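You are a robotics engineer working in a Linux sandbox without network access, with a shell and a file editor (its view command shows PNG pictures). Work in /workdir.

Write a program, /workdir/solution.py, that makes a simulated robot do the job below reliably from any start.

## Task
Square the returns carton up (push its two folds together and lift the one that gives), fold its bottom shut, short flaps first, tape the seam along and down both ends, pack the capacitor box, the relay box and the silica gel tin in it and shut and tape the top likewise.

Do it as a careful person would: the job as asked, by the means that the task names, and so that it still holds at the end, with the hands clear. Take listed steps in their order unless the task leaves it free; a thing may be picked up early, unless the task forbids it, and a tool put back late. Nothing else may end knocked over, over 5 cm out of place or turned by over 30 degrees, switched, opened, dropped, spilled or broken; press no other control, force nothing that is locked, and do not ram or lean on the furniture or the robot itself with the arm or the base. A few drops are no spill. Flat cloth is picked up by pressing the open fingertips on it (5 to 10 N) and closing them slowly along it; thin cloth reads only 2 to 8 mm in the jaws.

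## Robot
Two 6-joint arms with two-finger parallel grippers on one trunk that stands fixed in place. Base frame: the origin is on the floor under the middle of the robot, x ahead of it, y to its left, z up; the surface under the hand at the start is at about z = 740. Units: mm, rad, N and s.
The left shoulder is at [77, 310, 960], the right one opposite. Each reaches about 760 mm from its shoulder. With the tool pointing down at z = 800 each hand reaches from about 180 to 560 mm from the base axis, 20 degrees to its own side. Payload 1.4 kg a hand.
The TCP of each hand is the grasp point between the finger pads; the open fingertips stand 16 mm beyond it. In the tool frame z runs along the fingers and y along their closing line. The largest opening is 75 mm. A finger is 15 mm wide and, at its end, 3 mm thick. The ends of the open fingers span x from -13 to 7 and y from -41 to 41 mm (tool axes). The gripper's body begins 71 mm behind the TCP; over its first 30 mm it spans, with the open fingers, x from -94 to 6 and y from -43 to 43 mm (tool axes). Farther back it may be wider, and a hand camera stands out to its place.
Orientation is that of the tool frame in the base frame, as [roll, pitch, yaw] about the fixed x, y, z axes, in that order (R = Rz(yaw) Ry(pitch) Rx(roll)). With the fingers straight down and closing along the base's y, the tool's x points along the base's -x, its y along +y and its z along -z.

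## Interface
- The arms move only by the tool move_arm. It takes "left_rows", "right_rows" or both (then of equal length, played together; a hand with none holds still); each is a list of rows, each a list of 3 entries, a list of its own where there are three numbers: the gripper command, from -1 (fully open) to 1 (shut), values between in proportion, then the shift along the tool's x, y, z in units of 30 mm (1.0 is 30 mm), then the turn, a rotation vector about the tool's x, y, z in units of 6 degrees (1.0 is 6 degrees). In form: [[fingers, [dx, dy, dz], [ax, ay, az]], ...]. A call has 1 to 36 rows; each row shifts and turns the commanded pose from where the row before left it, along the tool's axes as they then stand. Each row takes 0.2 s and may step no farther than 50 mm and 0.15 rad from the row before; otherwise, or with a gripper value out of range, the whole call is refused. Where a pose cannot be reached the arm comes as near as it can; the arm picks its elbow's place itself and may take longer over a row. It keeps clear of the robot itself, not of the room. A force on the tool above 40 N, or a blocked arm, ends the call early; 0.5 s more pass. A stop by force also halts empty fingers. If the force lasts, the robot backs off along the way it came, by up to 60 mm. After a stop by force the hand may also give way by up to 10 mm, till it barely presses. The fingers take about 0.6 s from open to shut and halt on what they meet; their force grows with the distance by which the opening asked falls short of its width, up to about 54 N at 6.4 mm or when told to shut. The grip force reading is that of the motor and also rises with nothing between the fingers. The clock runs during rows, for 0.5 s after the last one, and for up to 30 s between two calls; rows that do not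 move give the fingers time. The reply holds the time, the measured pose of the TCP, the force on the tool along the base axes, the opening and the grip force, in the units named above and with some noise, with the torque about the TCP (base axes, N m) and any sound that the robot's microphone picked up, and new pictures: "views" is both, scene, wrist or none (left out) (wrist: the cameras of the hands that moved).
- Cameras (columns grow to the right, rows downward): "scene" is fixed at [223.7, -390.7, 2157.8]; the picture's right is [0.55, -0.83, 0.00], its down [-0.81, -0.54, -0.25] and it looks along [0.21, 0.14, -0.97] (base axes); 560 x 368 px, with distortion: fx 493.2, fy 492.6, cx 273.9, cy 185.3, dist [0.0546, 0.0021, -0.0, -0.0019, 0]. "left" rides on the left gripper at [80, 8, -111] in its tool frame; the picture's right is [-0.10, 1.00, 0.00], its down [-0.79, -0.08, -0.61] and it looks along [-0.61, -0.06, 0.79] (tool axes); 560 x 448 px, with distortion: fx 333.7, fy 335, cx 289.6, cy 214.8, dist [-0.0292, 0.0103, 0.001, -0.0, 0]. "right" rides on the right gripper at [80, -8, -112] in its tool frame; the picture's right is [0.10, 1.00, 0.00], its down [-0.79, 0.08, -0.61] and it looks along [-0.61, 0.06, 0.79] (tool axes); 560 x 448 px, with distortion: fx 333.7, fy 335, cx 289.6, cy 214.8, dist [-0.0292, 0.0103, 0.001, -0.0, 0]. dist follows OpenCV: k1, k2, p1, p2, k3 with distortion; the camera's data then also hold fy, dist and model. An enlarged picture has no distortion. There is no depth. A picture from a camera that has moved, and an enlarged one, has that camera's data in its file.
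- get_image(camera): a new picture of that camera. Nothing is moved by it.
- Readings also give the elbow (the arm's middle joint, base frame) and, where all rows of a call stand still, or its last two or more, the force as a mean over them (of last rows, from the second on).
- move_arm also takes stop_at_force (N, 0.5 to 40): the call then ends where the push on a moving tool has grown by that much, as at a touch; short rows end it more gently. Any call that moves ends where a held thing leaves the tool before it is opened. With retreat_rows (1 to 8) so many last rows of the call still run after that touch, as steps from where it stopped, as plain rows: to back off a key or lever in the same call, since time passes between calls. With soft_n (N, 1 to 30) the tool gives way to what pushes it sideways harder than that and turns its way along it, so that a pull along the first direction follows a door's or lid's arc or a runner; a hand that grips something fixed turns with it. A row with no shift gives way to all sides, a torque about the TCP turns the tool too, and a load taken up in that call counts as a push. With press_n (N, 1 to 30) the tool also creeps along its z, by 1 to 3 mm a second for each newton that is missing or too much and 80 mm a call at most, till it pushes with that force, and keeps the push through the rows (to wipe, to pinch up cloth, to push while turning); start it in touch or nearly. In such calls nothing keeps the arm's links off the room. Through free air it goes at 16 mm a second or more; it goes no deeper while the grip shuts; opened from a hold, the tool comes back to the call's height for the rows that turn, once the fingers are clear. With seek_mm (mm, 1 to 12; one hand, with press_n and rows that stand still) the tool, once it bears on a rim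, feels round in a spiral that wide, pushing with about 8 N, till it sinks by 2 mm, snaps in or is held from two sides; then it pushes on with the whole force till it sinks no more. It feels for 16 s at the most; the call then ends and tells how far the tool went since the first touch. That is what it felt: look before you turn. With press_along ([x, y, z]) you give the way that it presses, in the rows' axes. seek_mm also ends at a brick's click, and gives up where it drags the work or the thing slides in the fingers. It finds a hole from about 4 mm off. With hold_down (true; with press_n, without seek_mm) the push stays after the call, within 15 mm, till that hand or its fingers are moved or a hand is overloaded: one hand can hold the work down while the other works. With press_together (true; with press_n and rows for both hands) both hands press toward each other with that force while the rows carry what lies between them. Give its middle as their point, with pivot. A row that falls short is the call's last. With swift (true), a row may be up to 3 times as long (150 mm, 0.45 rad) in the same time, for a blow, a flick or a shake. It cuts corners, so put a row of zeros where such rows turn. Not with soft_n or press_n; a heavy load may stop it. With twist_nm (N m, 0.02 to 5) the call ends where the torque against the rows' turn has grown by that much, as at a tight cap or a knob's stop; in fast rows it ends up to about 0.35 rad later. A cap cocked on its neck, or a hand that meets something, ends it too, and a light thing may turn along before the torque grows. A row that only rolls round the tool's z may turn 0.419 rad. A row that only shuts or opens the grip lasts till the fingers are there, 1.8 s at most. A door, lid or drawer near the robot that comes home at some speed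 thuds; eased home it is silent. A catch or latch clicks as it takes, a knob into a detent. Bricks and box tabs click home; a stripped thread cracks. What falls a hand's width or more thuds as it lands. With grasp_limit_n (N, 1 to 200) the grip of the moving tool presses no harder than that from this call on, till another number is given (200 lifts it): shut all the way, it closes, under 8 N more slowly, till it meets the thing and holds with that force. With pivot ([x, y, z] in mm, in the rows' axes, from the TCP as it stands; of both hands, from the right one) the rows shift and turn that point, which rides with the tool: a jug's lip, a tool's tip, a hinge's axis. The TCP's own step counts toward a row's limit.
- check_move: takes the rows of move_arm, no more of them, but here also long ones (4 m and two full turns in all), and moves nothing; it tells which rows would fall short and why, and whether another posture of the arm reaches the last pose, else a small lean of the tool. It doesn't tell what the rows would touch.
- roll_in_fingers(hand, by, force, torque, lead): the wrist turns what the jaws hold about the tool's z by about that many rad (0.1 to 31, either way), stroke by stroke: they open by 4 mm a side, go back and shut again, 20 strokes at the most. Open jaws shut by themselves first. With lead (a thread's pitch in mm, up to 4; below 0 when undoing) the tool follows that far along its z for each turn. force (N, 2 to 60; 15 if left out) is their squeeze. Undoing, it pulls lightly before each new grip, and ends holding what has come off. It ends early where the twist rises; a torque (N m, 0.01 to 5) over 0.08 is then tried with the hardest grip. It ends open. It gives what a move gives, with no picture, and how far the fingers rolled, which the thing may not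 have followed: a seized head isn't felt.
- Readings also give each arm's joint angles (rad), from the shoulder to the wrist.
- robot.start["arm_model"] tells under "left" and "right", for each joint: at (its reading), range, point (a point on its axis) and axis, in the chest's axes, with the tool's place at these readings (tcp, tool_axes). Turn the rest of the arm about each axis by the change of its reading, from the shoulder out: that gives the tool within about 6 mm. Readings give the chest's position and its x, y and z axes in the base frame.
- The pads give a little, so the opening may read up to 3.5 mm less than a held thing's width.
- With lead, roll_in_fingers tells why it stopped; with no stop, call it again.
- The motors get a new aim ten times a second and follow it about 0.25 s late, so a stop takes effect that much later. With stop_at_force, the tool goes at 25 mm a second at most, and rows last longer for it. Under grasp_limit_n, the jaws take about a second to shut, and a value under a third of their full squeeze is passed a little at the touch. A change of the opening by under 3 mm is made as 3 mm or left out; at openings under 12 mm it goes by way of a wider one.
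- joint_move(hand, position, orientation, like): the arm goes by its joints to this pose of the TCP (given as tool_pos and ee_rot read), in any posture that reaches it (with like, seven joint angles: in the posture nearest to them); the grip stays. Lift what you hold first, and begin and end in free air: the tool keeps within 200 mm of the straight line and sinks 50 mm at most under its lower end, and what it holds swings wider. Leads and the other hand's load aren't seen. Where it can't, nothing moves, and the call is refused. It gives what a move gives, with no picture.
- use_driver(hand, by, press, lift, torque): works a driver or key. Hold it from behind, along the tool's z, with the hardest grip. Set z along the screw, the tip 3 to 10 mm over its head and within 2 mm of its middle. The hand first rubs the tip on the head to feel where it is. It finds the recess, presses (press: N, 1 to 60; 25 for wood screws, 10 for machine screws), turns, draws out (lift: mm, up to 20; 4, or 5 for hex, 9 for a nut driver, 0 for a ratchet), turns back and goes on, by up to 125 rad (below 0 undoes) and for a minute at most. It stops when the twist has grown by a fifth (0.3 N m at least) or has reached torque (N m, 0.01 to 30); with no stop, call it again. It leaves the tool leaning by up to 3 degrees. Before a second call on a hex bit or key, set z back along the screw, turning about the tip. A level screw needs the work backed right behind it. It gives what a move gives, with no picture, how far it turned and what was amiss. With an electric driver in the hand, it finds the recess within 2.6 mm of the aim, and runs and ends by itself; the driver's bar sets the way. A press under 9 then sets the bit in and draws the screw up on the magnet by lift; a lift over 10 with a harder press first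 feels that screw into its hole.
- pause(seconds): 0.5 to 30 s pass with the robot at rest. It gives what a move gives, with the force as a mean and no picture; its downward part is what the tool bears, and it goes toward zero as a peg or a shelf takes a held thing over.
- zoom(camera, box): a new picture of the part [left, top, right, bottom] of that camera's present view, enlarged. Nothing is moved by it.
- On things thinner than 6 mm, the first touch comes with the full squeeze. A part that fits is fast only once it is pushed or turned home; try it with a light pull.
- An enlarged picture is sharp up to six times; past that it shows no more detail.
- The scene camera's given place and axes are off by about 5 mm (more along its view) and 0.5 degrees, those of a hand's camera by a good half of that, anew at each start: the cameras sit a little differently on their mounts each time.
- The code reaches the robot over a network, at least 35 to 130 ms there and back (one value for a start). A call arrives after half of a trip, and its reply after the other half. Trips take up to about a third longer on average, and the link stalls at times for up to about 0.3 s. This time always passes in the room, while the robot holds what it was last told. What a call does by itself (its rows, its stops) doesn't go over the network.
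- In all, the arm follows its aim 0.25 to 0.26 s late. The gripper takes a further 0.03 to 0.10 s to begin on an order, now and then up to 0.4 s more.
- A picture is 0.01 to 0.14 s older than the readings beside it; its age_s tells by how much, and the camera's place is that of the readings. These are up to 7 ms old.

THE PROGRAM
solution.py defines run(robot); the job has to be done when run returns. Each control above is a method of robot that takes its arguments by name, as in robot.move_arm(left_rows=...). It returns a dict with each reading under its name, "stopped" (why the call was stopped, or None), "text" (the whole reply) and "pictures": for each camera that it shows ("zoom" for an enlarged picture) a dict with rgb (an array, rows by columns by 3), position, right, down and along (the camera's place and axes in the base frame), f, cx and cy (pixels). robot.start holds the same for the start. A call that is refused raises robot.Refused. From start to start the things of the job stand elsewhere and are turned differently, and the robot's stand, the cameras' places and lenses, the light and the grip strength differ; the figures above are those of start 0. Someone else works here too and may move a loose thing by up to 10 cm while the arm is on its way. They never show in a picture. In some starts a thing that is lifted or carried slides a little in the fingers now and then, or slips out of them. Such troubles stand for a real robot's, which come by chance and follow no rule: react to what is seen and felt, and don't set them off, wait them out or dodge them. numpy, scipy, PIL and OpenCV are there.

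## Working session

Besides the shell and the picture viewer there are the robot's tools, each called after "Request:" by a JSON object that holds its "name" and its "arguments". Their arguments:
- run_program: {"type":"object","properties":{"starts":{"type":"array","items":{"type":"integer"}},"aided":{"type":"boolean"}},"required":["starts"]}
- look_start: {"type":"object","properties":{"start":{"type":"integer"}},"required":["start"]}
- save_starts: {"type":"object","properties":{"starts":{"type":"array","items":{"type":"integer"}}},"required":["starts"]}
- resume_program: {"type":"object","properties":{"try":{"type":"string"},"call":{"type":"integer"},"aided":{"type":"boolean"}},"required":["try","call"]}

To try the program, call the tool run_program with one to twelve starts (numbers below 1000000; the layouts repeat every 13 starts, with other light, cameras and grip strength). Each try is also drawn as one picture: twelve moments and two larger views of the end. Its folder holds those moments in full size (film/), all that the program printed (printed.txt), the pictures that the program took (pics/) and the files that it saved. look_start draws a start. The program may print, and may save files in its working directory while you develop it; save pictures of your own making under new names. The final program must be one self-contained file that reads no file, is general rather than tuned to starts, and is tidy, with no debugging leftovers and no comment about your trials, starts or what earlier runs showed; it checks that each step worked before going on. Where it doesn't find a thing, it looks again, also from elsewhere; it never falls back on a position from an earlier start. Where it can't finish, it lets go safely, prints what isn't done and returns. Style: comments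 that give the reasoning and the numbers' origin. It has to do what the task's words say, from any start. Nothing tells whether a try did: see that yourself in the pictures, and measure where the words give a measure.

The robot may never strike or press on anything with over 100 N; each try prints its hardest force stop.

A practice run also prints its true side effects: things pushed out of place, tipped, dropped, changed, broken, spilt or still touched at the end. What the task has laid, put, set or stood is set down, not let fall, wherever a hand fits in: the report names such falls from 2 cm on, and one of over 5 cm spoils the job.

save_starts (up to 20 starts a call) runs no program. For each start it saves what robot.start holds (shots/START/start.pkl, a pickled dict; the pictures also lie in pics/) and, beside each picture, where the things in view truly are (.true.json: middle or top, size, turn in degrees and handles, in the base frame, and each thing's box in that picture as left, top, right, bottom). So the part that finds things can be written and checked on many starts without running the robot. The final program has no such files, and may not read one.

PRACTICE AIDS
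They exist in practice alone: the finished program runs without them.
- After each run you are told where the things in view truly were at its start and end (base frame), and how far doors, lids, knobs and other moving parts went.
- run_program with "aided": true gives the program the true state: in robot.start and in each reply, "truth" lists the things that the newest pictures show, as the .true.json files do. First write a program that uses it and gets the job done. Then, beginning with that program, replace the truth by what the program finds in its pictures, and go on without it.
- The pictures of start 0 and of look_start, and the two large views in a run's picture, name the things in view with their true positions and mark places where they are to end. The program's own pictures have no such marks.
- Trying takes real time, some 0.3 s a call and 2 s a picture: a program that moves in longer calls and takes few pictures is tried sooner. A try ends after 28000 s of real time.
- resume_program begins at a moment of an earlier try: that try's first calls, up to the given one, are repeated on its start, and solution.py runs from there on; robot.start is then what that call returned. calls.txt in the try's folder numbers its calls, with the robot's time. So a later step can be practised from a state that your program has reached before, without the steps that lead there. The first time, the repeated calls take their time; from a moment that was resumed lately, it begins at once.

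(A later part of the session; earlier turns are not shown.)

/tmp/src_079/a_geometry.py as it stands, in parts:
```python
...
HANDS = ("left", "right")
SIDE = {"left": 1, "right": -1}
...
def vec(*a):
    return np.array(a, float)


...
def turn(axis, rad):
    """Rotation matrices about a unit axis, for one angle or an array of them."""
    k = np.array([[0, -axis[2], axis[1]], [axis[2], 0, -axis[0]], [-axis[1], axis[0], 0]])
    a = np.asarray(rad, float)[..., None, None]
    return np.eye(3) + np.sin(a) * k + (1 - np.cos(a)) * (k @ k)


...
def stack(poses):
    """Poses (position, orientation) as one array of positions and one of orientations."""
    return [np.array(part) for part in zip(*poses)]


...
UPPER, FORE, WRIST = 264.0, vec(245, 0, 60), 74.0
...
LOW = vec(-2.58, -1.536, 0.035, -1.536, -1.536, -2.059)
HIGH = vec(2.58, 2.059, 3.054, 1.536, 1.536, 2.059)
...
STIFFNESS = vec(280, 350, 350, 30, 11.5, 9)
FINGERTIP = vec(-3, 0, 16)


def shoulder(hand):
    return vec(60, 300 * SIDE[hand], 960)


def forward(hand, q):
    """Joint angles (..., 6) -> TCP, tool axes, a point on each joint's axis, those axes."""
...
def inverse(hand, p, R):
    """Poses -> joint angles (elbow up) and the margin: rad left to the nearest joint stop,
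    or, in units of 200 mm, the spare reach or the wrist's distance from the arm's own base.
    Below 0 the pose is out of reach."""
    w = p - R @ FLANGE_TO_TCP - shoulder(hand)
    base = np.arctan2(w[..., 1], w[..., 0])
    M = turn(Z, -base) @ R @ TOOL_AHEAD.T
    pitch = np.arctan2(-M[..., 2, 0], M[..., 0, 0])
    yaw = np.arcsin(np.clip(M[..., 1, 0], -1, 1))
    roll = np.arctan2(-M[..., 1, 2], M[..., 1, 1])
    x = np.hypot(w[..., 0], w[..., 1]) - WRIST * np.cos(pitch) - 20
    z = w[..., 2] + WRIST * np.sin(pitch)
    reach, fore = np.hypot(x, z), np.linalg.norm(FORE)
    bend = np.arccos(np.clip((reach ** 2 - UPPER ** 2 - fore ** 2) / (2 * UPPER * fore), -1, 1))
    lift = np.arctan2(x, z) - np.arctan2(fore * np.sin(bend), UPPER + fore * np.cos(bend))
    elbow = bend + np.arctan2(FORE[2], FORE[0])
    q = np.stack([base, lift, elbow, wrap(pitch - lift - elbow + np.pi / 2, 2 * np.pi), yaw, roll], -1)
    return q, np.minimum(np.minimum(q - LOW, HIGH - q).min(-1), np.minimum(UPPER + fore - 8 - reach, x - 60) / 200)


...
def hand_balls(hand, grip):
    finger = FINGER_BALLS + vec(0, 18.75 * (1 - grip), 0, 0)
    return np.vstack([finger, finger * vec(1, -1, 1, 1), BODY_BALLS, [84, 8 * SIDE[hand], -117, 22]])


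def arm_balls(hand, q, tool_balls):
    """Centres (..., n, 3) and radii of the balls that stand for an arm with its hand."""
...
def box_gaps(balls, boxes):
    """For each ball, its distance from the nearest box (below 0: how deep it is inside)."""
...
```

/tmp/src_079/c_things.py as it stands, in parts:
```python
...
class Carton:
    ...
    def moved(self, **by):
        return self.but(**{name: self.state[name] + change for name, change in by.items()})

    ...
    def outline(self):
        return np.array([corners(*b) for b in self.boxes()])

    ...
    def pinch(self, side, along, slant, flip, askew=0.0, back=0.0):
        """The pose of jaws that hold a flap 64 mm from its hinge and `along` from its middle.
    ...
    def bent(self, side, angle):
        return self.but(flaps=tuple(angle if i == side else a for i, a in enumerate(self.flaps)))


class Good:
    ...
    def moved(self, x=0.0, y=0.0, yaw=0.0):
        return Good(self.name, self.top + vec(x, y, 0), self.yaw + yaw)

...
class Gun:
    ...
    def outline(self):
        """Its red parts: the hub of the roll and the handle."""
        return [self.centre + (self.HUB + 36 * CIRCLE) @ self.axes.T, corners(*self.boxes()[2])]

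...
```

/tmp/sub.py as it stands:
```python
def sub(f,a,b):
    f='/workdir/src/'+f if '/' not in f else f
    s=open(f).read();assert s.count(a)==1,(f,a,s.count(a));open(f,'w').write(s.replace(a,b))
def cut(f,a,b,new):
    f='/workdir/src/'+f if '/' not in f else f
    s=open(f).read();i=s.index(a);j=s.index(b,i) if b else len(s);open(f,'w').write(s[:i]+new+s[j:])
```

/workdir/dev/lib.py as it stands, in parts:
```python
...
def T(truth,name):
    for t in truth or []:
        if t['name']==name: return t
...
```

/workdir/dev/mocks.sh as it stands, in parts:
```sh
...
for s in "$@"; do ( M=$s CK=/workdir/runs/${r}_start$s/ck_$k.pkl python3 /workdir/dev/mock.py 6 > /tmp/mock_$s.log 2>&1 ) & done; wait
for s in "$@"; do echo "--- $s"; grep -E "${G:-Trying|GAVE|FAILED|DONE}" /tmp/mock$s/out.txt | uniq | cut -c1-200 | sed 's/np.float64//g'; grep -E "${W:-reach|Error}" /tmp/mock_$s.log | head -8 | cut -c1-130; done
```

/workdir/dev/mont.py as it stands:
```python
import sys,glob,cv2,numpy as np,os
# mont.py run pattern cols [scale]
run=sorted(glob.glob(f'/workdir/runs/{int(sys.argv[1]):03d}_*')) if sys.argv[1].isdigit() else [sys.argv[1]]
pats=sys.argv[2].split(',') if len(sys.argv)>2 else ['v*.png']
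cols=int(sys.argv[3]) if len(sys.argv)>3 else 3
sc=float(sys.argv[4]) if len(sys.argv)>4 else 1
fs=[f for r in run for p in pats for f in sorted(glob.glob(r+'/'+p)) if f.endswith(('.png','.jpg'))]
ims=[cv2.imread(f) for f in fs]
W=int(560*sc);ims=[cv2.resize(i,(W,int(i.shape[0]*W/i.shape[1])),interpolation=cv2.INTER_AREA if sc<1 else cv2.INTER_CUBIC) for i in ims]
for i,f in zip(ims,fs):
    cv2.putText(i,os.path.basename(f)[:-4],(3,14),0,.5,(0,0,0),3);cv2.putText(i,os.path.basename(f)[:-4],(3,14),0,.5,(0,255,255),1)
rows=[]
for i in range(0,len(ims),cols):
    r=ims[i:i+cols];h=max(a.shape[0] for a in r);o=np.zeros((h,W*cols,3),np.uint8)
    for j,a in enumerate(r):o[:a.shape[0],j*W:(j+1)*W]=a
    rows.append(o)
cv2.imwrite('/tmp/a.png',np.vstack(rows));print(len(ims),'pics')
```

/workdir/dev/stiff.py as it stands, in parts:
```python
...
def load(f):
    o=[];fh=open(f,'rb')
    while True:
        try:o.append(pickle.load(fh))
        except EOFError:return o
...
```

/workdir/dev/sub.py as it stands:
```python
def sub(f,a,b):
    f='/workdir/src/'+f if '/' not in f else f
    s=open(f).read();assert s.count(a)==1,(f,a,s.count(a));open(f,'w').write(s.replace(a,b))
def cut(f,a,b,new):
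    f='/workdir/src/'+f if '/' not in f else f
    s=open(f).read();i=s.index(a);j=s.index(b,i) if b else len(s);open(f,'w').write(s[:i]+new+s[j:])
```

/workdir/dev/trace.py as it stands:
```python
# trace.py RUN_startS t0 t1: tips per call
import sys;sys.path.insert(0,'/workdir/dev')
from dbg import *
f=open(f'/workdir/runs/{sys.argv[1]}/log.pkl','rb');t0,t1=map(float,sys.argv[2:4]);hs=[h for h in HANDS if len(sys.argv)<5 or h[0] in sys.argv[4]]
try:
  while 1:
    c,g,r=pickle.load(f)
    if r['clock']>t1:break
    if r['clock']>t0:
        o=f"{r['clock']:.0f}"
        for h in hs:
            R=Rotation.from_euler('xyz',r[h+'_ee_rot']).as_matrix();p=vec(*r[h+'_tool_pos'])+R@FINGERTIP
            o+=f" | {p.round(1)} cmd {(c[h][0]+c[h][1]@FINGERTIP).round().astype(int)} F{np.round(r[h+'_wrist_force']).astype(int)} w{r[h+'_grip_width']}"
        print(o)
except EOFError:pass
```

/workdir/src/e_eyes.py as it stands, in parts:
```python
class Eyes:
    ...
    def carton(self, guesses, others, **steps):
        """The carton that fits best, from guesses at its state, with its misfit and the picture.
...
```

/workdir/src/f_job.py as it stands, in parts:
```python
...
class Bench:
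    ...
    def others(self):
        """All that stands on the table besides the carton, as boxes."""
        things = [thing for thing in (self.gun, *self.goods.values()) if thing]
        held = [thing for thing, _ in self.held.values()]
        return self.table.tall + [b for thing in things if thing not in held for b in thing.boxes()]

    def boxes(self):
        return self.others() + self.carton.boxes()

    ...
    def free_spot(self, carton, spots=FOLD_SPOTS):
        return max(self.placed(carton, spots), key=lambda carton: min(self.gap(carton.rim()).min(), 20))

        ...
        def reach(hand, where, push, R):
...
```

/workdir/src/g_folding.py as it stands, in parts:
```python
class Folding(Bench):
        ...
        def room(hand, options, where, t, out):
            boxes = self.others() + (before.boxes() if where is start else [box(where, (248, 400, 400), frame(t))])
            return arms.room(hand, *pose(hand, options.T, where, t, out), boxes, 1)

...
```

```bash
cd /workdir; cat > /tmp/t1.py <<'E'
import sys,os;sys.path.insert(0,'/workdir/dev')
from dbg import *
for d in sorted(glob.glob('/workdir/runs/0[678]*_start*')):
    try:f=open(d+'/log.pkl','rb')
    except OSError:continue
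    n=0
    try:
      while 1:
        x=pickle.load(f)
        if len(x)<3:break
        c,g,r=x
        if "robot's body" in r['text']:
            h='right' if 'right hand out' in r['text'] else 'left'
            last=[l for l in r['text'].split('\n') if 'body' in l][0]
            R=Rotation.from_euler('xyz',r[h+'_ee_rot']).as_matrix();p=vec(*r[h+'_tool_pos'])
            q,m=inverse(h,p,R);B=arm_balls(h,q,hand_balls(h,g[h]));gp=box_gaps(B,FIXED)
            rel=B[0]-shoulder(h);cyl=np.hypot(np.hypot(rel[:,0],rel[:,1]),np.maximum(rel[:,2],0))-B[1];cyl[-10:-2][2:]=999
            i=cyl.argmin();k=gp.argmin()
            n+=1
            if n<4:print(d[-11:],h,p.round(),(q/DEG).round(),f'm={m:.2f} fix',k,B[0][k].round(),gp[k].round(),'base',i,B[0][i].round(),cyl[i].round(),re.findall('short by.*',last)[0][:30])
    except EOFError:pass
print(len(hand_balls('left',0)))
E
python3 /tmp/t1.py; python3 - <<'E'
import pickle
s=pickle.load(open('/workdir/shots/0/start.pkl','rb'))
print(s['arm_model']['right'])
E
```

```text
071_start40 right [ 276. -305.  914.] [-49.  11. 146.  38.  77.  -8.] m=0.20 fix 26 [ 220. -366.  899.] 53.0 base 35 [ 137. -324.  943.] 58.0 short by 6.0 mm and 0.0 rad)
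071_start41 right [ 248. -257.  964.] [ 55.  -7. 132.  68. -58.  27.] m=0.35 fix 45 [  70. -286.  986.] 82.0 base 35 [ 114. -247. 1017.] 73.0 short by 5.0 mm and 0.07 rad)
071_start41 right [ 243. -297.  962.] [ 42. -11. 132.  69. -52.  25.] m=0.34 fix 45 [  71. -290.  986.] 82.0 base 35 [ 118. -262. 1024.] 73.0 short by 8.0 mm and 0.105 rad)
071_start41 right [ 212. -161.  922.] [ 82.  -7. 140.  51. -60.  35.] m=0.49 fix 5 [ 177. -135.  911.] 44.0 base 35 [  81. -216.  950.] 64.0 short by 13.0 mm and 0.105 rad
071_start47 right [ 196. -319.  938.] [ 24. -18. 134.  70. -28.   7.] m=0.32 fix 1 [ 187. -300.  914.] 54.0 base 35 [ 107. -297. 1049.] 79.0 short by 7.0 mm and 0.035 rad)
071_start47 right [ 264. -288.  941.] [ 49.  -2. 140.  54. -63.   4.] m=0.44 fix 8 [ 219. -242.  929.] 74.0 base 35 [ 140. -273. 1013.] 77.0 short by 7.0 mm and 0.105 rad)
071_start47 right [ 178. -383.  962.] [  2. -23. 133.  73. -37.  25.] m=0.25 fix 1 [ 187. -368.  935.] 74.0 base 35 [ 100. -291. 1042.] 70.0 short by 14.0 mm and 0.122 rad
071_start50 right [ 253. -329.  927.] [ 22. -17. 137.  52. -39.  10.] m=0.53 fix 45 [  72. -295.  985.] 81.0 base 35 [ 136. -291. 1002.] 66.0 short by 13.0 mm and 0.07 rad)
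071_start50 right [ 232. -376.  954.] [ 10. -22. 135.  58. -41.   9.] m=0.45 fix 45 [  70. -298.  985.] 81.0 base 35 [ 124. -312. 1025.] 71.0 short by 3.0 mm and 0.07 rad)
081_start66 right [ 277. -272.  929.] [-41.  -1. 153.  26.  76.   9.] m=0.20 fix 26 [ 225. -337.  915.] 67.0 base 35 [ 139. -301.  959.] 57.0 short by 6.0 mm and 0.0 rad)
081_start67 right [ 219. -199. 1003.] [ 87. -35. 146.  56. -67.  -2.] m=0.19 fix 47 [  69. -104. 1089.] 65.0 base 35 [ 111. -289. 1037.] 71.0 short by 13.0 mm and 0.052 rad
081_start67 right [ 244. -264.  933.] [ 64. -13. 151.  48. -60. -12.] m=0.43 fix 9 [ 202. -167.  911.] 50.0 base 35 [ 132. -290. 1020.] 72.0 short by 18.0 mm and 0.122 rad
081_start67 right [ 216. -235.  961.] [ 70.   0. 132.  77. -52.  16.] m=0.20 fix 9 [ 192. -131.  942.] 74.0 base 35 [ 105. -241. 1054.] 98.0 short by 26.0 mm and 0.07 rad)
081_start69 right [ 234. -371.  911.] [-66.  12. 135.  64.  59. -33.] m=0.42 fix 18 [ 188. -416.  899.] 32.0 base 35 [  97. -377.  957.] 64.0 short by 3.0 mm and 0.017 rad)
081_start69 right [ 235. -370.  911.] [-66.  12. 135.  64.  59. -33.] m=0.42 fix 18 [ 189. -414.  899.] 32.0 base 35 [  98. -376.  957.] 63.0 short by 9.0 mm and 0.0 rad)
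081_start69 right [ 217. -399.  924.] [-78.  18. 131.  74.  62. -41.] m=0.24 fix 18 [ 165. -433.  905.] 32.0 base 35 [  79. -388.  965.] 68.0 short by 10.0 mm and 0.122 rad
36
{'at': [0.52918, 0.25464, 0.0, 1.60326, 1.28002, 1.56643, 0.52779], 'range': [[-2.58309, 3.01942], [-1.53589, 2.05949], [0.0, 0.0], [0.03491, 3.05433], [-1.53589, 1.53589], [0.03491, 3.10669], [-2.05949, 2.05949]], 'point': [[60.0, -300.0, -40.9], [77.3, -289.9, 0.0], [77.3, -289.9, 0.0], [134.7, -256.3, 255.5], [352.2, -129.1, 243.7], [386.5, -109.1, 169.8], [352.4, -128.8, 134.4]], 'axis': [[0.0, 0.0, 1.0], [-0.5048, 0.8632, 0.0], [0.0, 0.0, 0.0], [-0.5048, 0.8632, 0.0], [-0.5048, 0.8632, 0.0], [-0.8632, -0.5048, -0.0036], [0.0009, 0.0056, -1.0]], 'slides': [False, False, False, False, False, False, False], 'tcp': [308.6, -128.1, 3.3], 'tool_axes': [[-1.0, -0.0013, -0.0009], [-0.0013, 1.0, 0.0056], [0.0009, 0.0056, -1.0]]}
```

View /workdir/runs/081_start69/film.png

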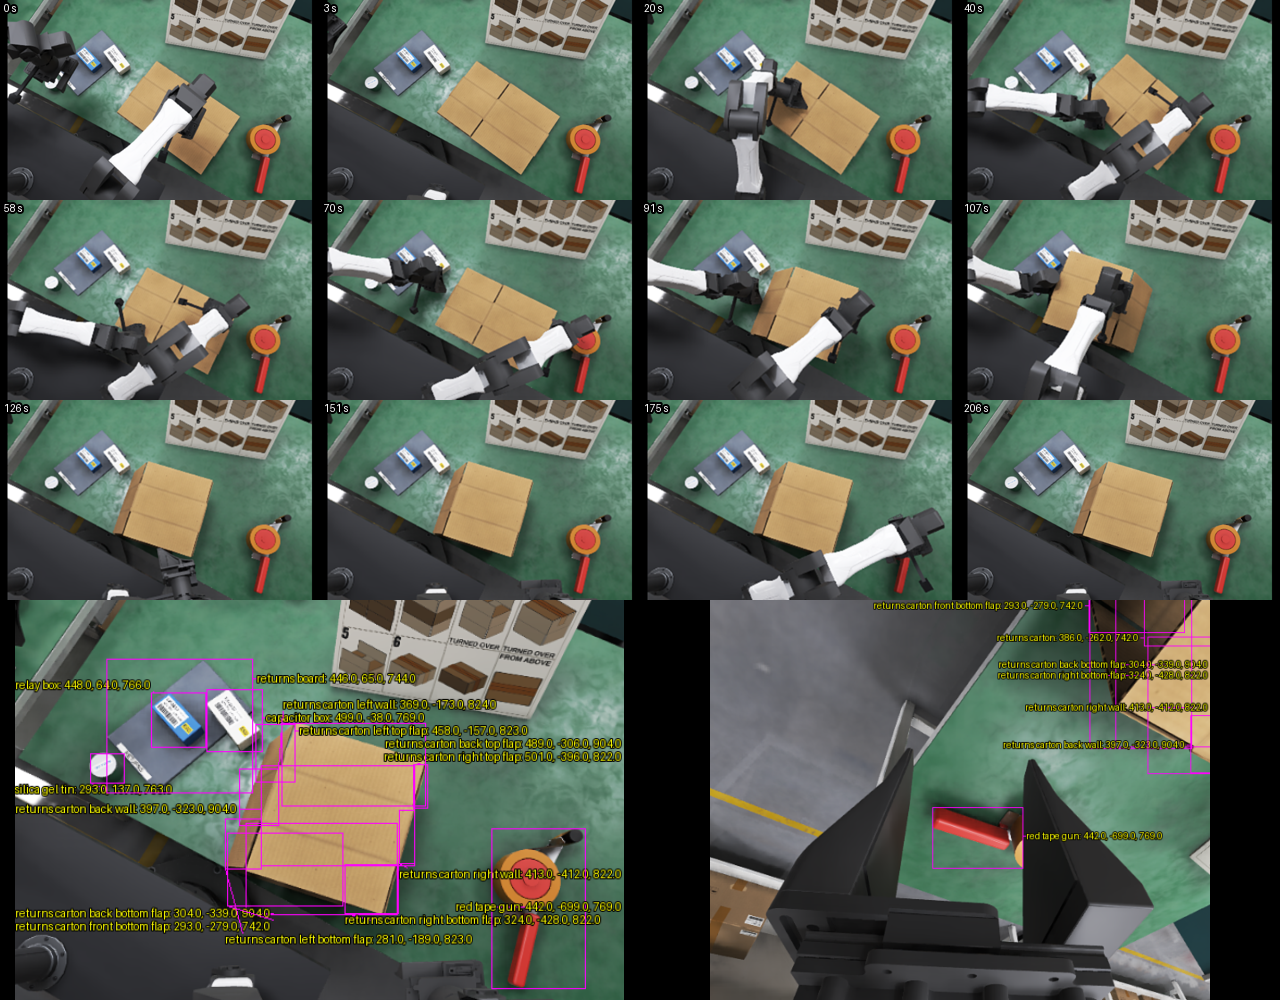

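```bash
cd /workdir; cat > /tmp/t1.py <<'E'
import sys,os;sys.path.insert(0,'/workdir/dev')
from dbg import *
def seg(c,a,b):
    t=np.clip((c-a)@(b-a)/((b-a)@(b-a)),0,1);return np.linalg.norm(c-a-t*(b-a)).round(),t.round(2)
ok=[]
for d in sorted(glob.glob('/workdir/runs/0[678]*_start*')):
    try:f=open(d+'/log.pkl','rb')
    except OSError:continue
    n=0
    try:
      while 1:
        x=pickle.load(f)
        if len(x)<3:break
        c,g,r=x
        for h in HANDS:
            R=Rotation.from_euler('xyz',r[h+'_ee_rot']).as_matrix();p=vec(*r[h+'_tool_pos'])
            q,m=inverse(h,p,R);pts=forward(h,q)[2];cam=p+R@vec(84,8*SIDE[h],-117)
            a,b=seg(cam,shoulder(h)-100*Z,shoulder(h)),seg(cam,pts[1],pts[2])
            if "robot's body" in r['text'] and h+' hand out' in r['text']:print(d[-11:],h,(cam-shoulder(h)).round(),a,b)
            elif min(a[0],b[0])<125:ok.append((d[-11:],h,(cam-shoulder(h)).round(),a,b))
    except EOFError:pass
print('ok');[print(*o) for o in ok[:25]]
E
python3 /tmp/t1.py | sed 's/np.float64//g'
```

```text
071_start40 right [ 77. -24. -17.] ((80.0), (0.83)) ((66.0), (0.0))
071_start41 right [54. 53. 57.] ((95.0), (1.0)) ((63.0), (0.19))
071_start41 right [58. 38. 64.] ((95.0), (1.0)) ((61.0), (0.21))
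071_start41 right [ 21.  84. -10.] ((86.0), (0.9)) ((67.0), (0.0))
071_start41 right [57. 60. 42.] ((93.0), (1.0)) ((64.0), (0.16))
071_start41 right [-0. 78.  9.] ((79.0), (1.0)) ((60.0), (0.02))
071_start47 right [47.  3. 89.] ((101.0), (1.0)) ((53.0), (0.29))
071_start47 right [80. 27. 53.] ((99.0), (1.0)) ((69.0), (0.19))
071_start47 right [40.  9. 82.] ((92.0), (1.0)) ((52.0), (0.25))
071_start50 right [76.  9. 42.] ((88.0), (1.0)) ((67.0), (0.09))
071_start50 right [ 64. -12.  65.] ((93.0), (1.0)) ((67.0), (0.17))
081_start66 right [79. -1. -1.] ((79.0), (0.99)) ((65.0), (0.0))
081_start67 right [51. 11. 77.] ((93.0), (1.0)) ((64.0), (0.25))
081_start67 right [72. 10. 60.] ((94.0), (1.0)) ((69.0), (0.2))
081_start67 right [45. 59. 94.] ((120.0), (1.0)) ((56.0), (0.35))
081_start67 right [51. 42. 79.] ((103.0), (1.0)) ((58.0), (0.28))
081_start67 right [63. 44. 48.] ((91.0), (1.0)) ((68.0), (0.16))
081_start69 right [ 37. -77.  -3.] ((86.0), (0.97)) ((65.0), (0.04))
081_start69 right [ 38. -76.  -3.] ((85.0), (0.97)) ((65.0), (0.04))
081_start69 right [ 19. -88.   5.] ((90.0), (1.0)) ((65.0), (0.1))
081_start69 right [ 24. -66. -37.] ((71.0), (0.63)) ((63.0), (0.0))
081_start69 right [ 25. -66. -36.] ((70.0), (0.64)) ((62.0), (0.0))
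081_start69 right [ 15. -76. -21.] ((77.0), (0.79)) ((62.0), (0.0))
081_start69 right [ 15. -75. -19.] ((76.0), (0.81)) ((61.0), (0.0))
081_start69 right [ 32. -78.   5.] ((85.0), (1.0)) ((64.0), (0.03))
ok
071_start39 right [105.  36.   2.] ((111.0), (1.0)) ((98.0), (0.0))
071_start39 right [121.  51.   4.] ((131.0), (1.0)) ((118.0), (0.0))
071_start39 right [121.  51.   4.] ((131.0), (1.0)) ((118.0), (0.0))
071_start40 right [ 83. -16. -21.] ((84.0), (0.79)) ((72.0), (0.0))
071_start40 right [121.  20. -32.] ((123.0), (0.68)) ((113.0), (0.0))
071_start40 right [121.  19. -34.] ((123.0), (0.66)) ((114.0), (0.0))
071_start40 right [121.  19. -34.] ((123.0), (0.66)) ((113.0), (0.0))
071_start40 right [122.  20. -33.] ((123.0), (0.67)) ((113.0), (0.0))
071_start40 right [100. -17. -28.] ((102.0), (0.72)) ((94.0), (0.0))
071_start41 right [54. 53. 57.] ((95.0), (1.0)) ((63.0), (0.19))
071_start41 right [ 55.  54. 116.] ((140.0), (1.0)) ((77.0), (0.4))
071_start41 right [58. 38. 65.] ((95.0), (1.0)) ((61.0), (0.21))
071_start41 right [ 57.  38. 125.] ((143.0), (1.0)) ((76.0), (0.42))
071_start41 right [ 21.  84. -10.] ((86.0), (0.9)) ((67.0), (0.0))
071_start41 right [ 21.  84. -10.] ((86.0), (0.9)) ((67.0), (0.0))
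071_start41 right [57. 60. 42.] ((93.0), (1.0)) ((64.0), (0.16))
071_start41 right [ 57.  58. 103.] ((131.0), (1.0)) ((72.0), (0.36))
071_start42 right [116.  22. -15.] ((118.0), (0.85)) ((104.0), (0.0))
071_start42 right [116.  21. -15.] ((118.0), (0.85)) ((104.0), (0.0))
071_start42 right [ 80. -26.  -5.] ((84.0), (0.95)) ((66.0), (0.04))
071_start42 right [126.   8.  -7.] ((126.0), (0.93)) ((112.0), (0.01))
071_start43 right [ 87. -26. -15.] ((90.0), (0.85)) ((83.0), (0.0))
071_start46 right [101.  28.   1.] ((105.0), (1.0)) ((90.0), (0.01))
071_start47 right [47.  3. 89.] ((101.0), (1.0)) ((53.0), (0.29))
071_start47 right [47.  3. 89.] ((101.0), (1.0)) ((53.0), (0.29))
```

```bash
cd /workdir; cp -r src /tmp/src_081; python3 - <<'E'
import sys;sys.path.insert(0,'dev')
from sub import *
sub('a_geometry.py','''FINGERTIP = vec(-3, 0, 16)
''','''FINGERTIP, CAMERA = vec(-3, 0, 16), vec(84, 0, -117)
''')
sub('a_geometry.py','''    or, in units of 200 mm, the spare reach or the wrist's distance from the arm's own base.
    Below 0 the pose is out of reach."""''','''    or, in units of 200 mm, the spare reach or the wrist's distance from the arm's own base.
    Below 0 the pose is out of reach. The robot also keeps the hand's camera 70 mm off the upper arm."""''')
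sub('a_geometry.py','''    return q, np.minimum(np.minimum(q - LOW, HIGH - q).min(-1), np.minimum(UPPER + fore - 8 - reach, x - 60) / 200)
''','''    camera = (turn(Z, -base) @ (p + R @ CAMERA - shoulder(hand))[..., None])[..., 0] - 20 * X
    upper = turn(Y, lift) @ Z
    gap = np.linalg.norm(camera - upper * np.maximum((camera * upper).sum(-1, keepdims=True), 0), axis=-1)
    return q, np.min([np.minimum(q - LOW, HIGH - q).min(-1), (UPPER + fore - 8 - reach) / 200, (x - 60) / 200, (gap - 72) / 100], 0)
''')
sub('a_geometry.py','[84, 8 * SIDE[hand], -117, 22]','[*CAMERA + 8 * SIDE[hand] * Y, 22]')
E
cat > /tmp/t2.py <<'E'
import sys,os;sys.path.insert(0,'/workdir/dev')
from dbg import *
import __main__
job=pickle.load(open(f'/workdir/runs/081_start{sys.argv[1]}/ck_2.pkl','rb'))[0]
self=job;arms=job.arms;print(job.carton.state, job.table.near)
def plan(lying,bends=(-15,-5,7,19),alongs=range(-60,61,30)):
        upright = self.free_spot(lying.but(pitch=90, skew=max(lying.skew, 70)))
        edge = lying.but(pitch=45).outline()[..., 2].argmin()
        start, end = (c.outline().reshape(-1, 3)[edge] for c in (lying, upright))
        way = []
        for pitch in (0, 12, 24, 36, 48, 58, 68, 78, 87):
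            t = min(pitch / 58, 1)
            c = lying.moved(pitch=pitch, yaw=t * (upright.yaw - lying.yaw), skew=t * (upright.skew - lying.skew))
            x, y, _ = start + t * (end - start) - c.outline().reshape(-1, 3)[edge]
            way.append(c.moved(x=x, y=y).bent(FAR, np.interp(pitch, (0, 12, 75, 87), bends)))
        stages = [(c, 0) for c in way[::2]] + [(way[0], 52), (way[-1], 52)]
        grips = list(itertools.product(alongs, range(-60, 61, 15), (1, -1)))
        rooms = np.array([np.min([arms.room(hand, *stack(c.pinch(FAR, *grip, back=back) for grip in grips),
                                            self.others() + c.boxes(FAR), 0) for c, back in stages], 0) for hand in HANDS])
        return rooms,grips
for bends in ((-15,-5,7,19),(-15,-8,0,8),(-15,-8,-5,-5)):
  print(bends)
  for y in range(-400,-49,50):
    print(y,*['%4d/%3d'%tuple(plan(job.carton.but(x=x,y=y,yaw=8),bends)[0].max(1)) for x in range(360,521,30)])
E
OMP_NUM_THREADS=1 python3 /tmp/t2.py 67
```

```text
{'x': np.float64(387.9950675684032), 'y': np.float64(-175.76997318555308), 'yaw': np.float64(9.184751594874989), 'pitch': 0, 'skew': np.float64(80.01466626744025), 'flaps': (0, 0, 0, 0), 'under': (0, 0, 0, 0)} 328.0
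(-15, -5, 7, 19)
-400    1/  7    0/ 16    0/ 16    0/ 21    0/ 24    0/ 29
-350   13/ -1   13/  7   13/  8   13/ 15   13/ 23    9/ 31
-300   13/-10   13/ -4   13/  7   13/ 14   13/ 25   13/ 31
-250   13/-15   13/-10   13/ -2   13/ 13   13/ 15   13/ 20
-200   13/-16   13/ -7   13/  4   13/ 12   13/ 13   13/ 20
-150   13/ -1   13/ 11   13/ 17   13/ 21   13/ 21   13/ 21
-100   13/ 10   13/ 23   13/ 23   13/ 23   13/ 23   13/ 28
-50   11/ 11   13/ 28   13/ 28   13/ 28   13/ 28   13/ 29
(-15, -8, 0, 8)
-400    9/ -2    9/  0    9/ 11    9/ 11    5/ 11    0/ 11
-350    9/ -7    9/ -7    9/  4    9/ 11    9/ 11    9/ 12
-300    9/-12    9/ -9    9/ -5    9/ 12    9/ 12    9/ 12
-250    9/-18    9/-11    9/ -4    9/ 12    9/ 12    9/ 12
-200    9/-16    9/ -7    9/  4    9/ 12    9/ 12    9/ 12
-150    9/ -9    9/ -7    9/ -5    9/  4    9/ 12    9/ 12
-100    9/ -8    9/ -9    9/ -6    9/  3    9/ 12    9/ 12
-50    0/  3    2/  3    6/  3    9/  8    9/ 12    9/ 12
(-15, -8, -5, -5)
-400   -8/-38   -8/-38   -8/-40   -8/-40   -8/-38   -8/-38
-350   -8/-38   -8/-38   -8/-40   -8/-38   -8/-38   -8/-38
-300   -8/-40   -8/-38   -8/-40   -8/-38   -8/-38   -8/-38
-250   -8/-40   -8/-40   -8/-40   -8/-38   -8/-38   -8/-38
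-200   -8/-38   -8/-38   -8/-38   -8/-38   -8/-38   -8/-38
-150   -8/-38   -8/-38   -8/-38   -8/-38   -8/-38   -8/-38
-100   -8/-38   -8/-38   -8/-38   -8/-38   -8/-38   -8/-38
-50   -8/-38   -8/-38   -8/-38   -8/-38   -8/-38   -8/-38
```

```bash
cd /workdir; sed -n '/^== 3 /,/^== 4 /p' runs/081_start72/out.txt | grep -v "fit v\|back_off\|let_go" | cut -c1-170 | head -14; python3 dev/trace.py 081_start72 186 195; sed -n '/^== 2 /,/^== 3 /p' runs/081_start66/out.txt | grep -v "fit v\|back_off\|let_go" | cut -c1-170 | head -16; sed -n '/^== 2 /,/^== 3 /p' runs/081_start71/out.txt | grep -v "back_off\|let_go" | cut -c1-170 | head -8;  sed -n '/^== 1 /,/^== 2 /p' runs/081_start71/out.txt | tail -3
```

```text
== 3 square it up call=86 t=156 real=189 cpu=14
   grip (3, 0, -30, -1, -24) 22.167622349808482
   grip (1, 0, 15, 1, 0) 34.75850813891747
  take_flaps:103 t=163 | l [438 -80 975] e=[0 2 0] F=[-2  2 -1] w=55.9 | r [ 438 -319  973] e=[1 0 0] F=[3 1 1] w=56.7
  take_flaps:104 t=166 | l [439 -76 972] e=[ 1  5 -3] F=[ 1 -1 -1] w=2.7 | r [ 439 -319  972] e=[1 0 0] F=[0 0 1] w=2.6
  twist:137 t=170 | l [463 -63 974] e=[-9  5 -6] F=[ 2 -4  0] w=2.6 | r [ 457 -309  980] e=[11 -1  2] F=[-1 -1 -1] w=2.6
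   T  KBF=7 [ 389 -240  888] y-2 t86 mid=[ 464. -197.] LBF=-11 LW=122
  twist:139 t=188 | l [446 -69 972] e=[-4  3 -3] F=[ 2 -2  2] w=2.6 | r [ 472 -313  973] e=[ 4 -2  1] F=[1 0 2] w=2.6
   T  KBF=7 [ 368 -212  885] y7 t90 mid=[ 454. -201.] LBF=-16 LW=90
  leave_flaps:113 t=190 | l [449 -71 975] e=[-2  1 -1] F=[-2  2  0] w=29.6 | r [ 469 -312  972] e=[ 2 -1 -1] F=[-2 -1 -1] w=29.6
  leave_flaps:114 t=191 | l [ 420  -56 1020] e=[ 1 -1 -2] F=[ 0 -1  0] w=29.6 | r [ 454 -312 1028] e=[1 0 0] F=[-2  0 -1] w=29.6
  look t=194 C(501,-73,y33,p90,s65)
   T  KBF=7 [417 -74 876] y33 t90 mid=[502. -58.] LBF=-4 LW=67
Trying to square it up: the carton does not stay square.
188 | [445.7 -69.5 972.5] cmd [450 -73 976] F[ 2 -2  2] w2.6 | [ 472.1 -312.8  973.2] cmd [ 468 -311  972] F[1 0 2] w2.6
190 | [448.6 -71.5 974.6] cmd [450 -73 976] F[-2  2  0] w29.6 | [ 469.2 -312.2  971.7] cmd [ 468 -311  972] F[-2 -1 -1] w29.6
191 | [ 420.1  -55.9 1020. ] cmd [ 420  -55 1022] F[ 0 -1  0] w29.6 | [ 453.7 -312.2 1028. ] cmd [ 453 -312 1028] F[-2  0 -1] w29.6
194 | [313.4 233.9 984. ] cmd [314 232 984] F[2 0 1] w29.6 | [ 453.7 -312.1 1028. ] cmd [ 453 -312 1028] F[-3  0 -2] w29.6
== 2 stand it up call=145 t=268 real=321 cpu=19
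   grip right (60, 30, -1) 18.54814022834912 [ 450. -190.  876.]
  take_flaps:103 t=281 | r [ 356 -186  904] e=[ 0  1 -1] F=[-1 -1  2] w=56.4
  take_flaps:104 t=283 | r [ 358 -187  904] e=[2 0 0] F=[0 0 1] w=34.0
Trying to stand it up: a flap is not in the jaws.
   | right hand out of reach, approached as far as the arm can: row 12 (row 12: the arm would meet the robot's body; short by 6.0 mm and 0.0 rad)
  look t=293 C(391,-218,y37,p0,s72)
   T  [ 359 -200  745] y37 t2 mid=[ 378. -225.] LW=68
   grip right (-30, 0, -1) 11.598419185964325 [ 450. -190.  876.]
  take_flaps:103 t=306 | r [ 347 -325  906] e=[-2  1  2] F=[0 1 0] w=56.4
  take_flaps:104 t=309 | r [ 347 -325  908] e=[-1  1  4] F=[0 0 0] w=2.8
  stand_up:180 t=316 | r [ 515 -248  989] e=[ 5 -3  9] F=[1 0 4] w=2.8
  leave_flaps:113 t=317 | r [ 512 -247  987] e=[ 2 -2  7] F=[0 0 1] w=29.6
  leave_flaps:114 t=319 | r [ 487 -248 1037] e=[-1 -2  3] F=[ 0 -1 -1] w=29.6
  look t=322 C(435,-203,y-7,p90,s73)
   T  [ 344 -174  876] y-8 t90 mid=[ 424. -207.] LW=76
== 2 stand it up call=50 t=86 real=105 cpu=7
   grip right (0, 0, 1) 29.711375500624452 [ 450. -190.  876.]
   fit v010_fit C(502,-5,y9,p0,s69) 0.091
Trying to stand it up: the carton has been moved.
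   fit v011_fit C(504,-4,y16,p0,s69) 0.016
  look t=102 C(504,-4,y16,p0,s69)
   T  [493  28 742] y15 t0 mid=[501.  -3.] LW=68
   fit v012_fit G(508,-473,y-14) 0.068
  look t=86 C(492,-28,y9,p0,s69)
   T  [484   5 742] y9 t0 mid=[489. -27.] LW=68
== 2 stand it up call=50 t=86 real=105 cpu=7
```

```bash
cd /workdir; sed -n '/^== 1 /,/^== 2 /p' runs/081_start66/out.txt | tail -5 | cut -c1-150; sed -n '/^== 2 /,/^== 3 /p' runs/081_start66/out.txt | head -12 | cut -c1-150; python3 dev/trace.py 081_start66 262 283; python3 dev/trace.py 081_start71 80 96; ls runs/081_start66/*.jpg | sed -n '14,22p'
```

```text
   T  [ 444 -166  742] y18 t0 mid=[ 454. -197.] LW=68
   fit v021_fit C(463,-192,y18,p0,s71) 0.010
  look t=268 C(463,-192,y18,p0,s71)
   T  [ 444 -166  742] y18 t0 mid=[ 454. -197.] LW=68
== 2 stand it up call=145 t=268 real=321 cpu=19
== 2 stand it up call=145 t=268 real=321 cpu=19
   grip right (60, 30, -1) 18.54814022834912 [ 450. -190.  876.]
   fit v022_fit C(463,-192,y18,p0,s71) 0.010
  take_flaps:103 t=281 | r [ 356 -186  904] e=[ 0  1 -1] F=[-1 -1  2] w=56.4
  take_flaps:104 t=283 | r [ 358 -187  904] e=[2 0 0] F=[0 0 1] w=34.0
Trying to stand it up: a flap is not in the jaws.
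  back_off:29 t=284 | l [ 389  211 1037] e=[ 0 -1  0] F=[-2  0 -1]
  back_off:30 t=286 | l [ 389  211 1037] e=[ 0 -1  0] F=[-1  0 -1]
  let_go:41 t=287 | r [ 356 -186  903] e=[ 1  0 -1] F=[ 0 -1 -2] w=48.8
  back_off:29 t=288 | r [ 356 -186  902] e=[ 0  0 -1] F=[0 0 1] w=48.8
   | right hand out of reach, approached as far as the arm can: row 12 (row 12: the arm would meet the robot's body; short by 6.0 mm and 0.0 rad)
  back_off:30 STOP t=293 | r [ 289 -263  925] e=[0 0 0] F=[-1  2  0] w=48.8
264 | [405.3 -23.3 745.4] cmd [403 -21 746] F[ 1  0 -1] w0.0 | [ 509.6 -381.6  909.1] cmd [ 509 -381  909] F[-1  1  0] w0.0
268 | [ 388.4  210.1 1036.4] cmd [ 388  212 1037] F[-1  0 -2] w0.0 | [ 509.7 -381.6  909.2] cmd [ 509 -381  909] F[-2  1  0] w0.0
279 | [ 388.3  211.4 1036.5] cmd [ 388  212 1037] F[ 0 -1  0] w0.0 | [ 321.5 -222.3  914.2] cmd [ 322 -225  916] F[1 0 0] w56.4
281 | [ 388.3  211.4 1036.6] cmd [ 388  212 1037] F[0 0 1] w0.0 | [ 356.  -186.   903.5] cmd [ 356 -187  904] F[-1 -1  2] w56.4
81 | [465.1 154.  764.7] cmd [464 151 765] F[ 0 -1 -1] w0.0 | [ 515.8 -208.3  909.3] cmd [ 516 -209  911] F[1 0 0] w0.0
86 | [ 379.5  416.  1037.8] cmd [ 379  416 1037] F[0 1 0] w0.0 | [ 516.3 -208.1  909.8] cmd [ 516 -209  911] F[0 0 0] w0.0
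93 | [ 379.8  415.8 1038.1] cmd [ 379  416 1037] F[ 0 -1  0] w0.0 | [348.4 -79.3 914.1] cmd [348 -78 915] F[ 1  1 -1] w56.0
95 | [ 380.7  416.4 1039.4] cmd [ 380  416 1038] F[-2  0 -1] w0.0 | [348.4 -79.3 914.1] cmd [348 -78 915] F[ 0  1 -1] w56.0
96 | [ 380.8  416.4 1039.4] cmd [ 380  416 1038] F[ 0  0 -1] w0.0 | [348.4 -79.4 914.1] cmd [348 -78 915] F[0 1 0] w56.0
runs/081_start66/v014_fit.jpg
runs/081_start66/v015_fit.jpg
runs/081_start66/v016_fit.jpg
runs/081_start66/v017_fit.jpg
runs/081_start66/v018_fit.jpg
runs/081_start66/v019_fit.jpg
runs/081_start66/v020_fit.jpg
runs/081_start66/v021_fit.jpg
runs/081_start66/v022_fit.jpg
```

```bash
cd /workdir; python3 - <<'E'
import sys;sys.path.insert(0,'dev')
from dbg import *
f=open('runs/081_start66/log.pkl','rb')
while 1:
    c,g,r=pickle.load(f)
    if 278<r['clock']<294:print(r['clock'],r['right_grip_width'],r['right_gripper_force'],r['right_wrist_force'],r['right_ft_torque'],c['right'][1].T.round(2).tolist())
    if r['clock']>294:break
E
ls runs/081_start66/film; python3 dev/mont.py 081_start66 'v022_fit.jpg,v023_fit.jpg' 2
```

```text
278.9 56.4 0.1 [1.0, -0.5, -0.4] [0.01, 0.03, 0.02] [[-0.72, 0.68, 0.13], [0.25, 0.08, 0.97], [0.64, 0.73, -0.22]]
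281.2 56.4 0.0 [-1.0, -0.9, 1.6] [0.01, 0.0, -0.01] [[-0.72, 0.68, 0.13], [0.25, 0.08, 0.97], [0.64, 0.73, -0.22]]
283.4 34.0 43.0 [0.0, 0.3, 0.8] [-0.11, -0.08, -0.03] [[-0.72, 0.68, 0.13], [0.25, 0.08, 0.97], [0.64, 0.73, -0.22]]
284.5 34.0 43.0 [-0.1, -1.1, 1.6] [-0.15, -0.1, -0.08] [[-0.72, 0.68, 0.13], [0.25, 0.08, 0.97], [0.64, 0.73, -0.22]]
285.6 34.0 43.6 [-0.6, -0.9, 1.3] [-0.11, -0.08, -0.05] [[-0.72, 0.68, 0.13], [0.25, 0.08, 0.97], [0.64, 0.73, -0.22]]
287.0 48.8 0.1 [0.5, -1.2, -1.5] [-0.04, -0.02, 0.0] [[-0.72, 0.68, 0.13], [0.25, 0.08, 0.97], [0.64, 0.73, -0.22]]
288.1 48.8 0.0 [0.1, -0.5, 0.8] [0.04, 0.03, 0.02] [[-0.72, 0.68, 0.12], [0.24, 0.09, 0.97], [0.65, 0.73, -0.22]]
293.1 48.8 0.7 [-1.1, 2.3, -0.3] [0.02, 0.01, -0.03] [[-0.72, 0.68, 0.12], [0.24, 0.1, 0.96], [0.64, 0.73, -0.24]]
00_0s.png
01_32s.png
02_56s.png
03_101s.png
04_149s.png
05_191s.png
06_270s.png
07_354s.png
08_508s.png
09_702s.png
10_790s.png
11_885s.pngTraceback (most recent call last):
  File "/workdir/dev/mont.py", line 17, in <module>
    cv2.imwrite('/tmp/a.png',np.vstack(rows));print(len(ims),'pics')
                             ~~~~~~~~~^^^^^^
    return _nx.concatenate(arrs, 0, dtype=dtype, casting=casting)
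           ~~~~~~~~~~~~~~~^^^^^^^^^^^^^^^^^^^^^^^^^^^^^^^^^^^^^^^
ValueError: need at least one array to concatenate
```

View /tmp/a.png

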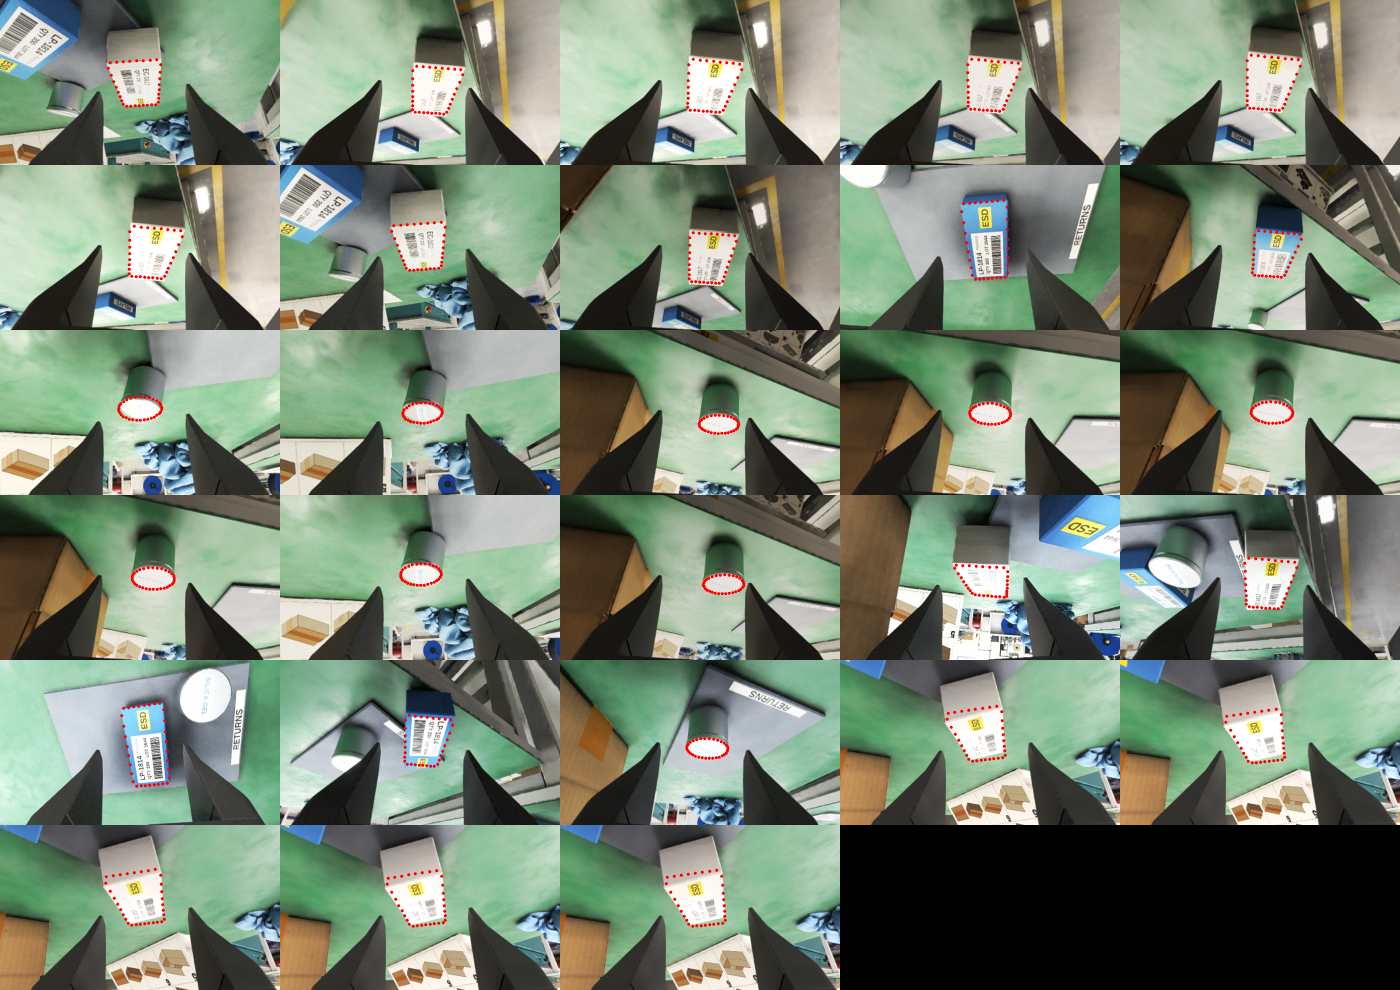

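```bash
cd /workdir; sed -n '/^== 5 /,$p' runs/081_start66/out.txt | grep -v "fit v\|back_off\|let_go\|slide:" | cut -c1-150 | head -44
```

```text
== 5 fold the bottom's far flap call=243 t=508 real=650 cpu=36
  take_flaps:103 t=515 | l [ 526 -113  990] e=[-1 -1  1] F=[-2  2  0] w=56.0
  take_flaps:104 t=518 | l [ 526 -114  990] e=[-1 -1  0] F=[ 0 -1  0] w=2.4
  fold_long_flap:257 t=525 | r [ 426 -145  918] e=[1 1 8] F=[0 0 4]
   T  KBF=4 [ 355 -223  876] y9 t90 mid=[ 441. -211.] LBF=96 LW=89 RBF=98
  bend:241 t=528 | l [ 474 -121  957] e=[ -7  -1 -11] F=[0 1 0] w=2.8
  fold_long_flap:260 t=530 | r [ 424 -146  972] e=[0 1 5] F=[ 0 -1 -1]
   T  KBF=46 [ 359 -223  878] y11 t88 mid=[ 445. -209.] LBF=86 LW=88 RBF=88
  bend:241 t=532 | l [ 469 -124  953] e=[-4 -2 -3] F=[-1  1  2] w=2.8
  fold_long_flap:268 t=540 | r [ 508 -232  963] e=[9 2 9] F=[ 2 -1  4]
   T  KBF=58 [ 359 -222  878] y10 t86 mid=[ 445. -210.] LBF=87 LW=88 RBF=89
  leave_flaps:113 t=542 | l [ 470 -123  954] e=[-3 -1 -2] F=[-1 -1  0] w=18.4
  leave_flaps:114 t=543 | l [450 -69 962] e=[ 0 -1 -1] F=[ 1 -1 -1] w=18.4
  fold_long_flap:270 t=546 | r [ 507 -238  933] e=[14  6 16] F=[ 1 -1 12]
   T  KBF=38 [ 324 -223  876] y10 t90 mid=[ 410. -211.] LBF=83 LW=88 RBF=89
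  fold_long_flap:272 t=561 | r [ 500 -236 1002] e=[ 1 -2  3] F=[0 0 0]
   T  KBF=31 [ 313 -223  876] y8 t90 mid=[ 400. -214.] LBF=82 LW=88 RBF=88
  look t=566 C(410,-212,y9,p90,s86)
   T  KBF=31 [ 313 -223  876] y8 t90 mid=[ 400. -214.] LBF=82 LW=88 RBF=88
== 6 fold the bottom's near flap call=267 t=566 real=723 cpu=37
  shove C(450,-190,y5,p90,s86) -> C(450,-190,y5,p90,s86) [(array([-124.,    0.,  151.]), array([ 0.8,  0. , -0.6])), (array([124.,   0., 151.]), array
  look t=586 C(445,-193,y9,p90,s86)
   T  KBF=30 [ 349 -205  876] y9 t90 mid=[ 435. -195.] LBF=82 LW=88 RBF=88
  take_flaps:103 t=593 | l [ 343 -115  988] e=[-2  0 -1] F=[-2  1  0] w=56.0
  take_flaps:104 t=596 | l [ 344 -116  989] e=[ 0 -1  0] F=[0 0 0] w=2.4
  bend:241 t=599 | l [ 395 -113  989] e=[ 4 -6 19] F=[-4  1  9] w=4.0
  bend:241 t=601 | l [ 407 -113  986] e=[ 8 -7 28] F=[-2  1 14] w=5.2
  fold_long_flap:268 t=606 | r [ 410 -233  958] e=[0 1 4] F=[0 0 1]
   T  KBF=25 [ 335 -201  877] y-1 t90 mid=[ 422. -203.] FBF=28 LBF=84 LW=90 RBF=85
  leave_flaps:113 t=608 | l [ 404 -112  977] e=[ 5 -5 20] F=[-1 -1 10] w=19.2
  leave_flaps:114 t=609 | l [405 -53 972] e=[ 0 -4  8] F=[ 0 -2  5] w=18.8
  fold_long_flap:270 t=611 | r [ 409 -235  927] e=[4 5 5] F=[0 1 3]
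   T  KBF=25 [ 336 -164  890] y-8 t90 mid=[ 422. -176.] FBF=22 LBF=84 LW=90 RBF=114
  fold_long_flap:272 t=627 | r [ 411 -234 1003] e=[0 0 3] F=[-1  0  0]
   T  KBF=25 [ 336 -164  890] y-9 t90 mid=[ 422. -178.] FBF=22 LBF=84 LW=90 RBF=84
  look t=630 C(522,-21,y3,p90,s88)
   T  KBF=25 [423 -31 878] y4 t90 mid=[510. -25.] FBF=12 LBF=84 LW=90 RBF=84
== 7 tape the bottom call=300 t=630 real=810 cpu=43
  shove C(450,-180,y39,p90,s88) -> C(450,-180,y39,p90,s88) [(array([-124.,    0.,  151.]), array([ 0.8,  0. , -0.6])), (array([124.,   0., 151.]), arr
  look t=666 C(449,-182,y42,p90,s88)
   T  KBF=25 [ 372 -242  876] y41 t90 mid=[ 438. -185.] FBF=12 LBF=84 LW=90 RBF=85
  take_gun:13 t=672 | r [ 321 -546  754] e=[2 2 1] F=[0 0 0] w=60.0
  take_gun:14 t=674 | r [ 321 -546  753] e=[2 2 0] F=[-1  1  1] w=22.0
  take_gun:16 t=676 | r [ 311 -541  777] e=[-8  7 -3] F=[ 0  0 -5] w=21.6
```

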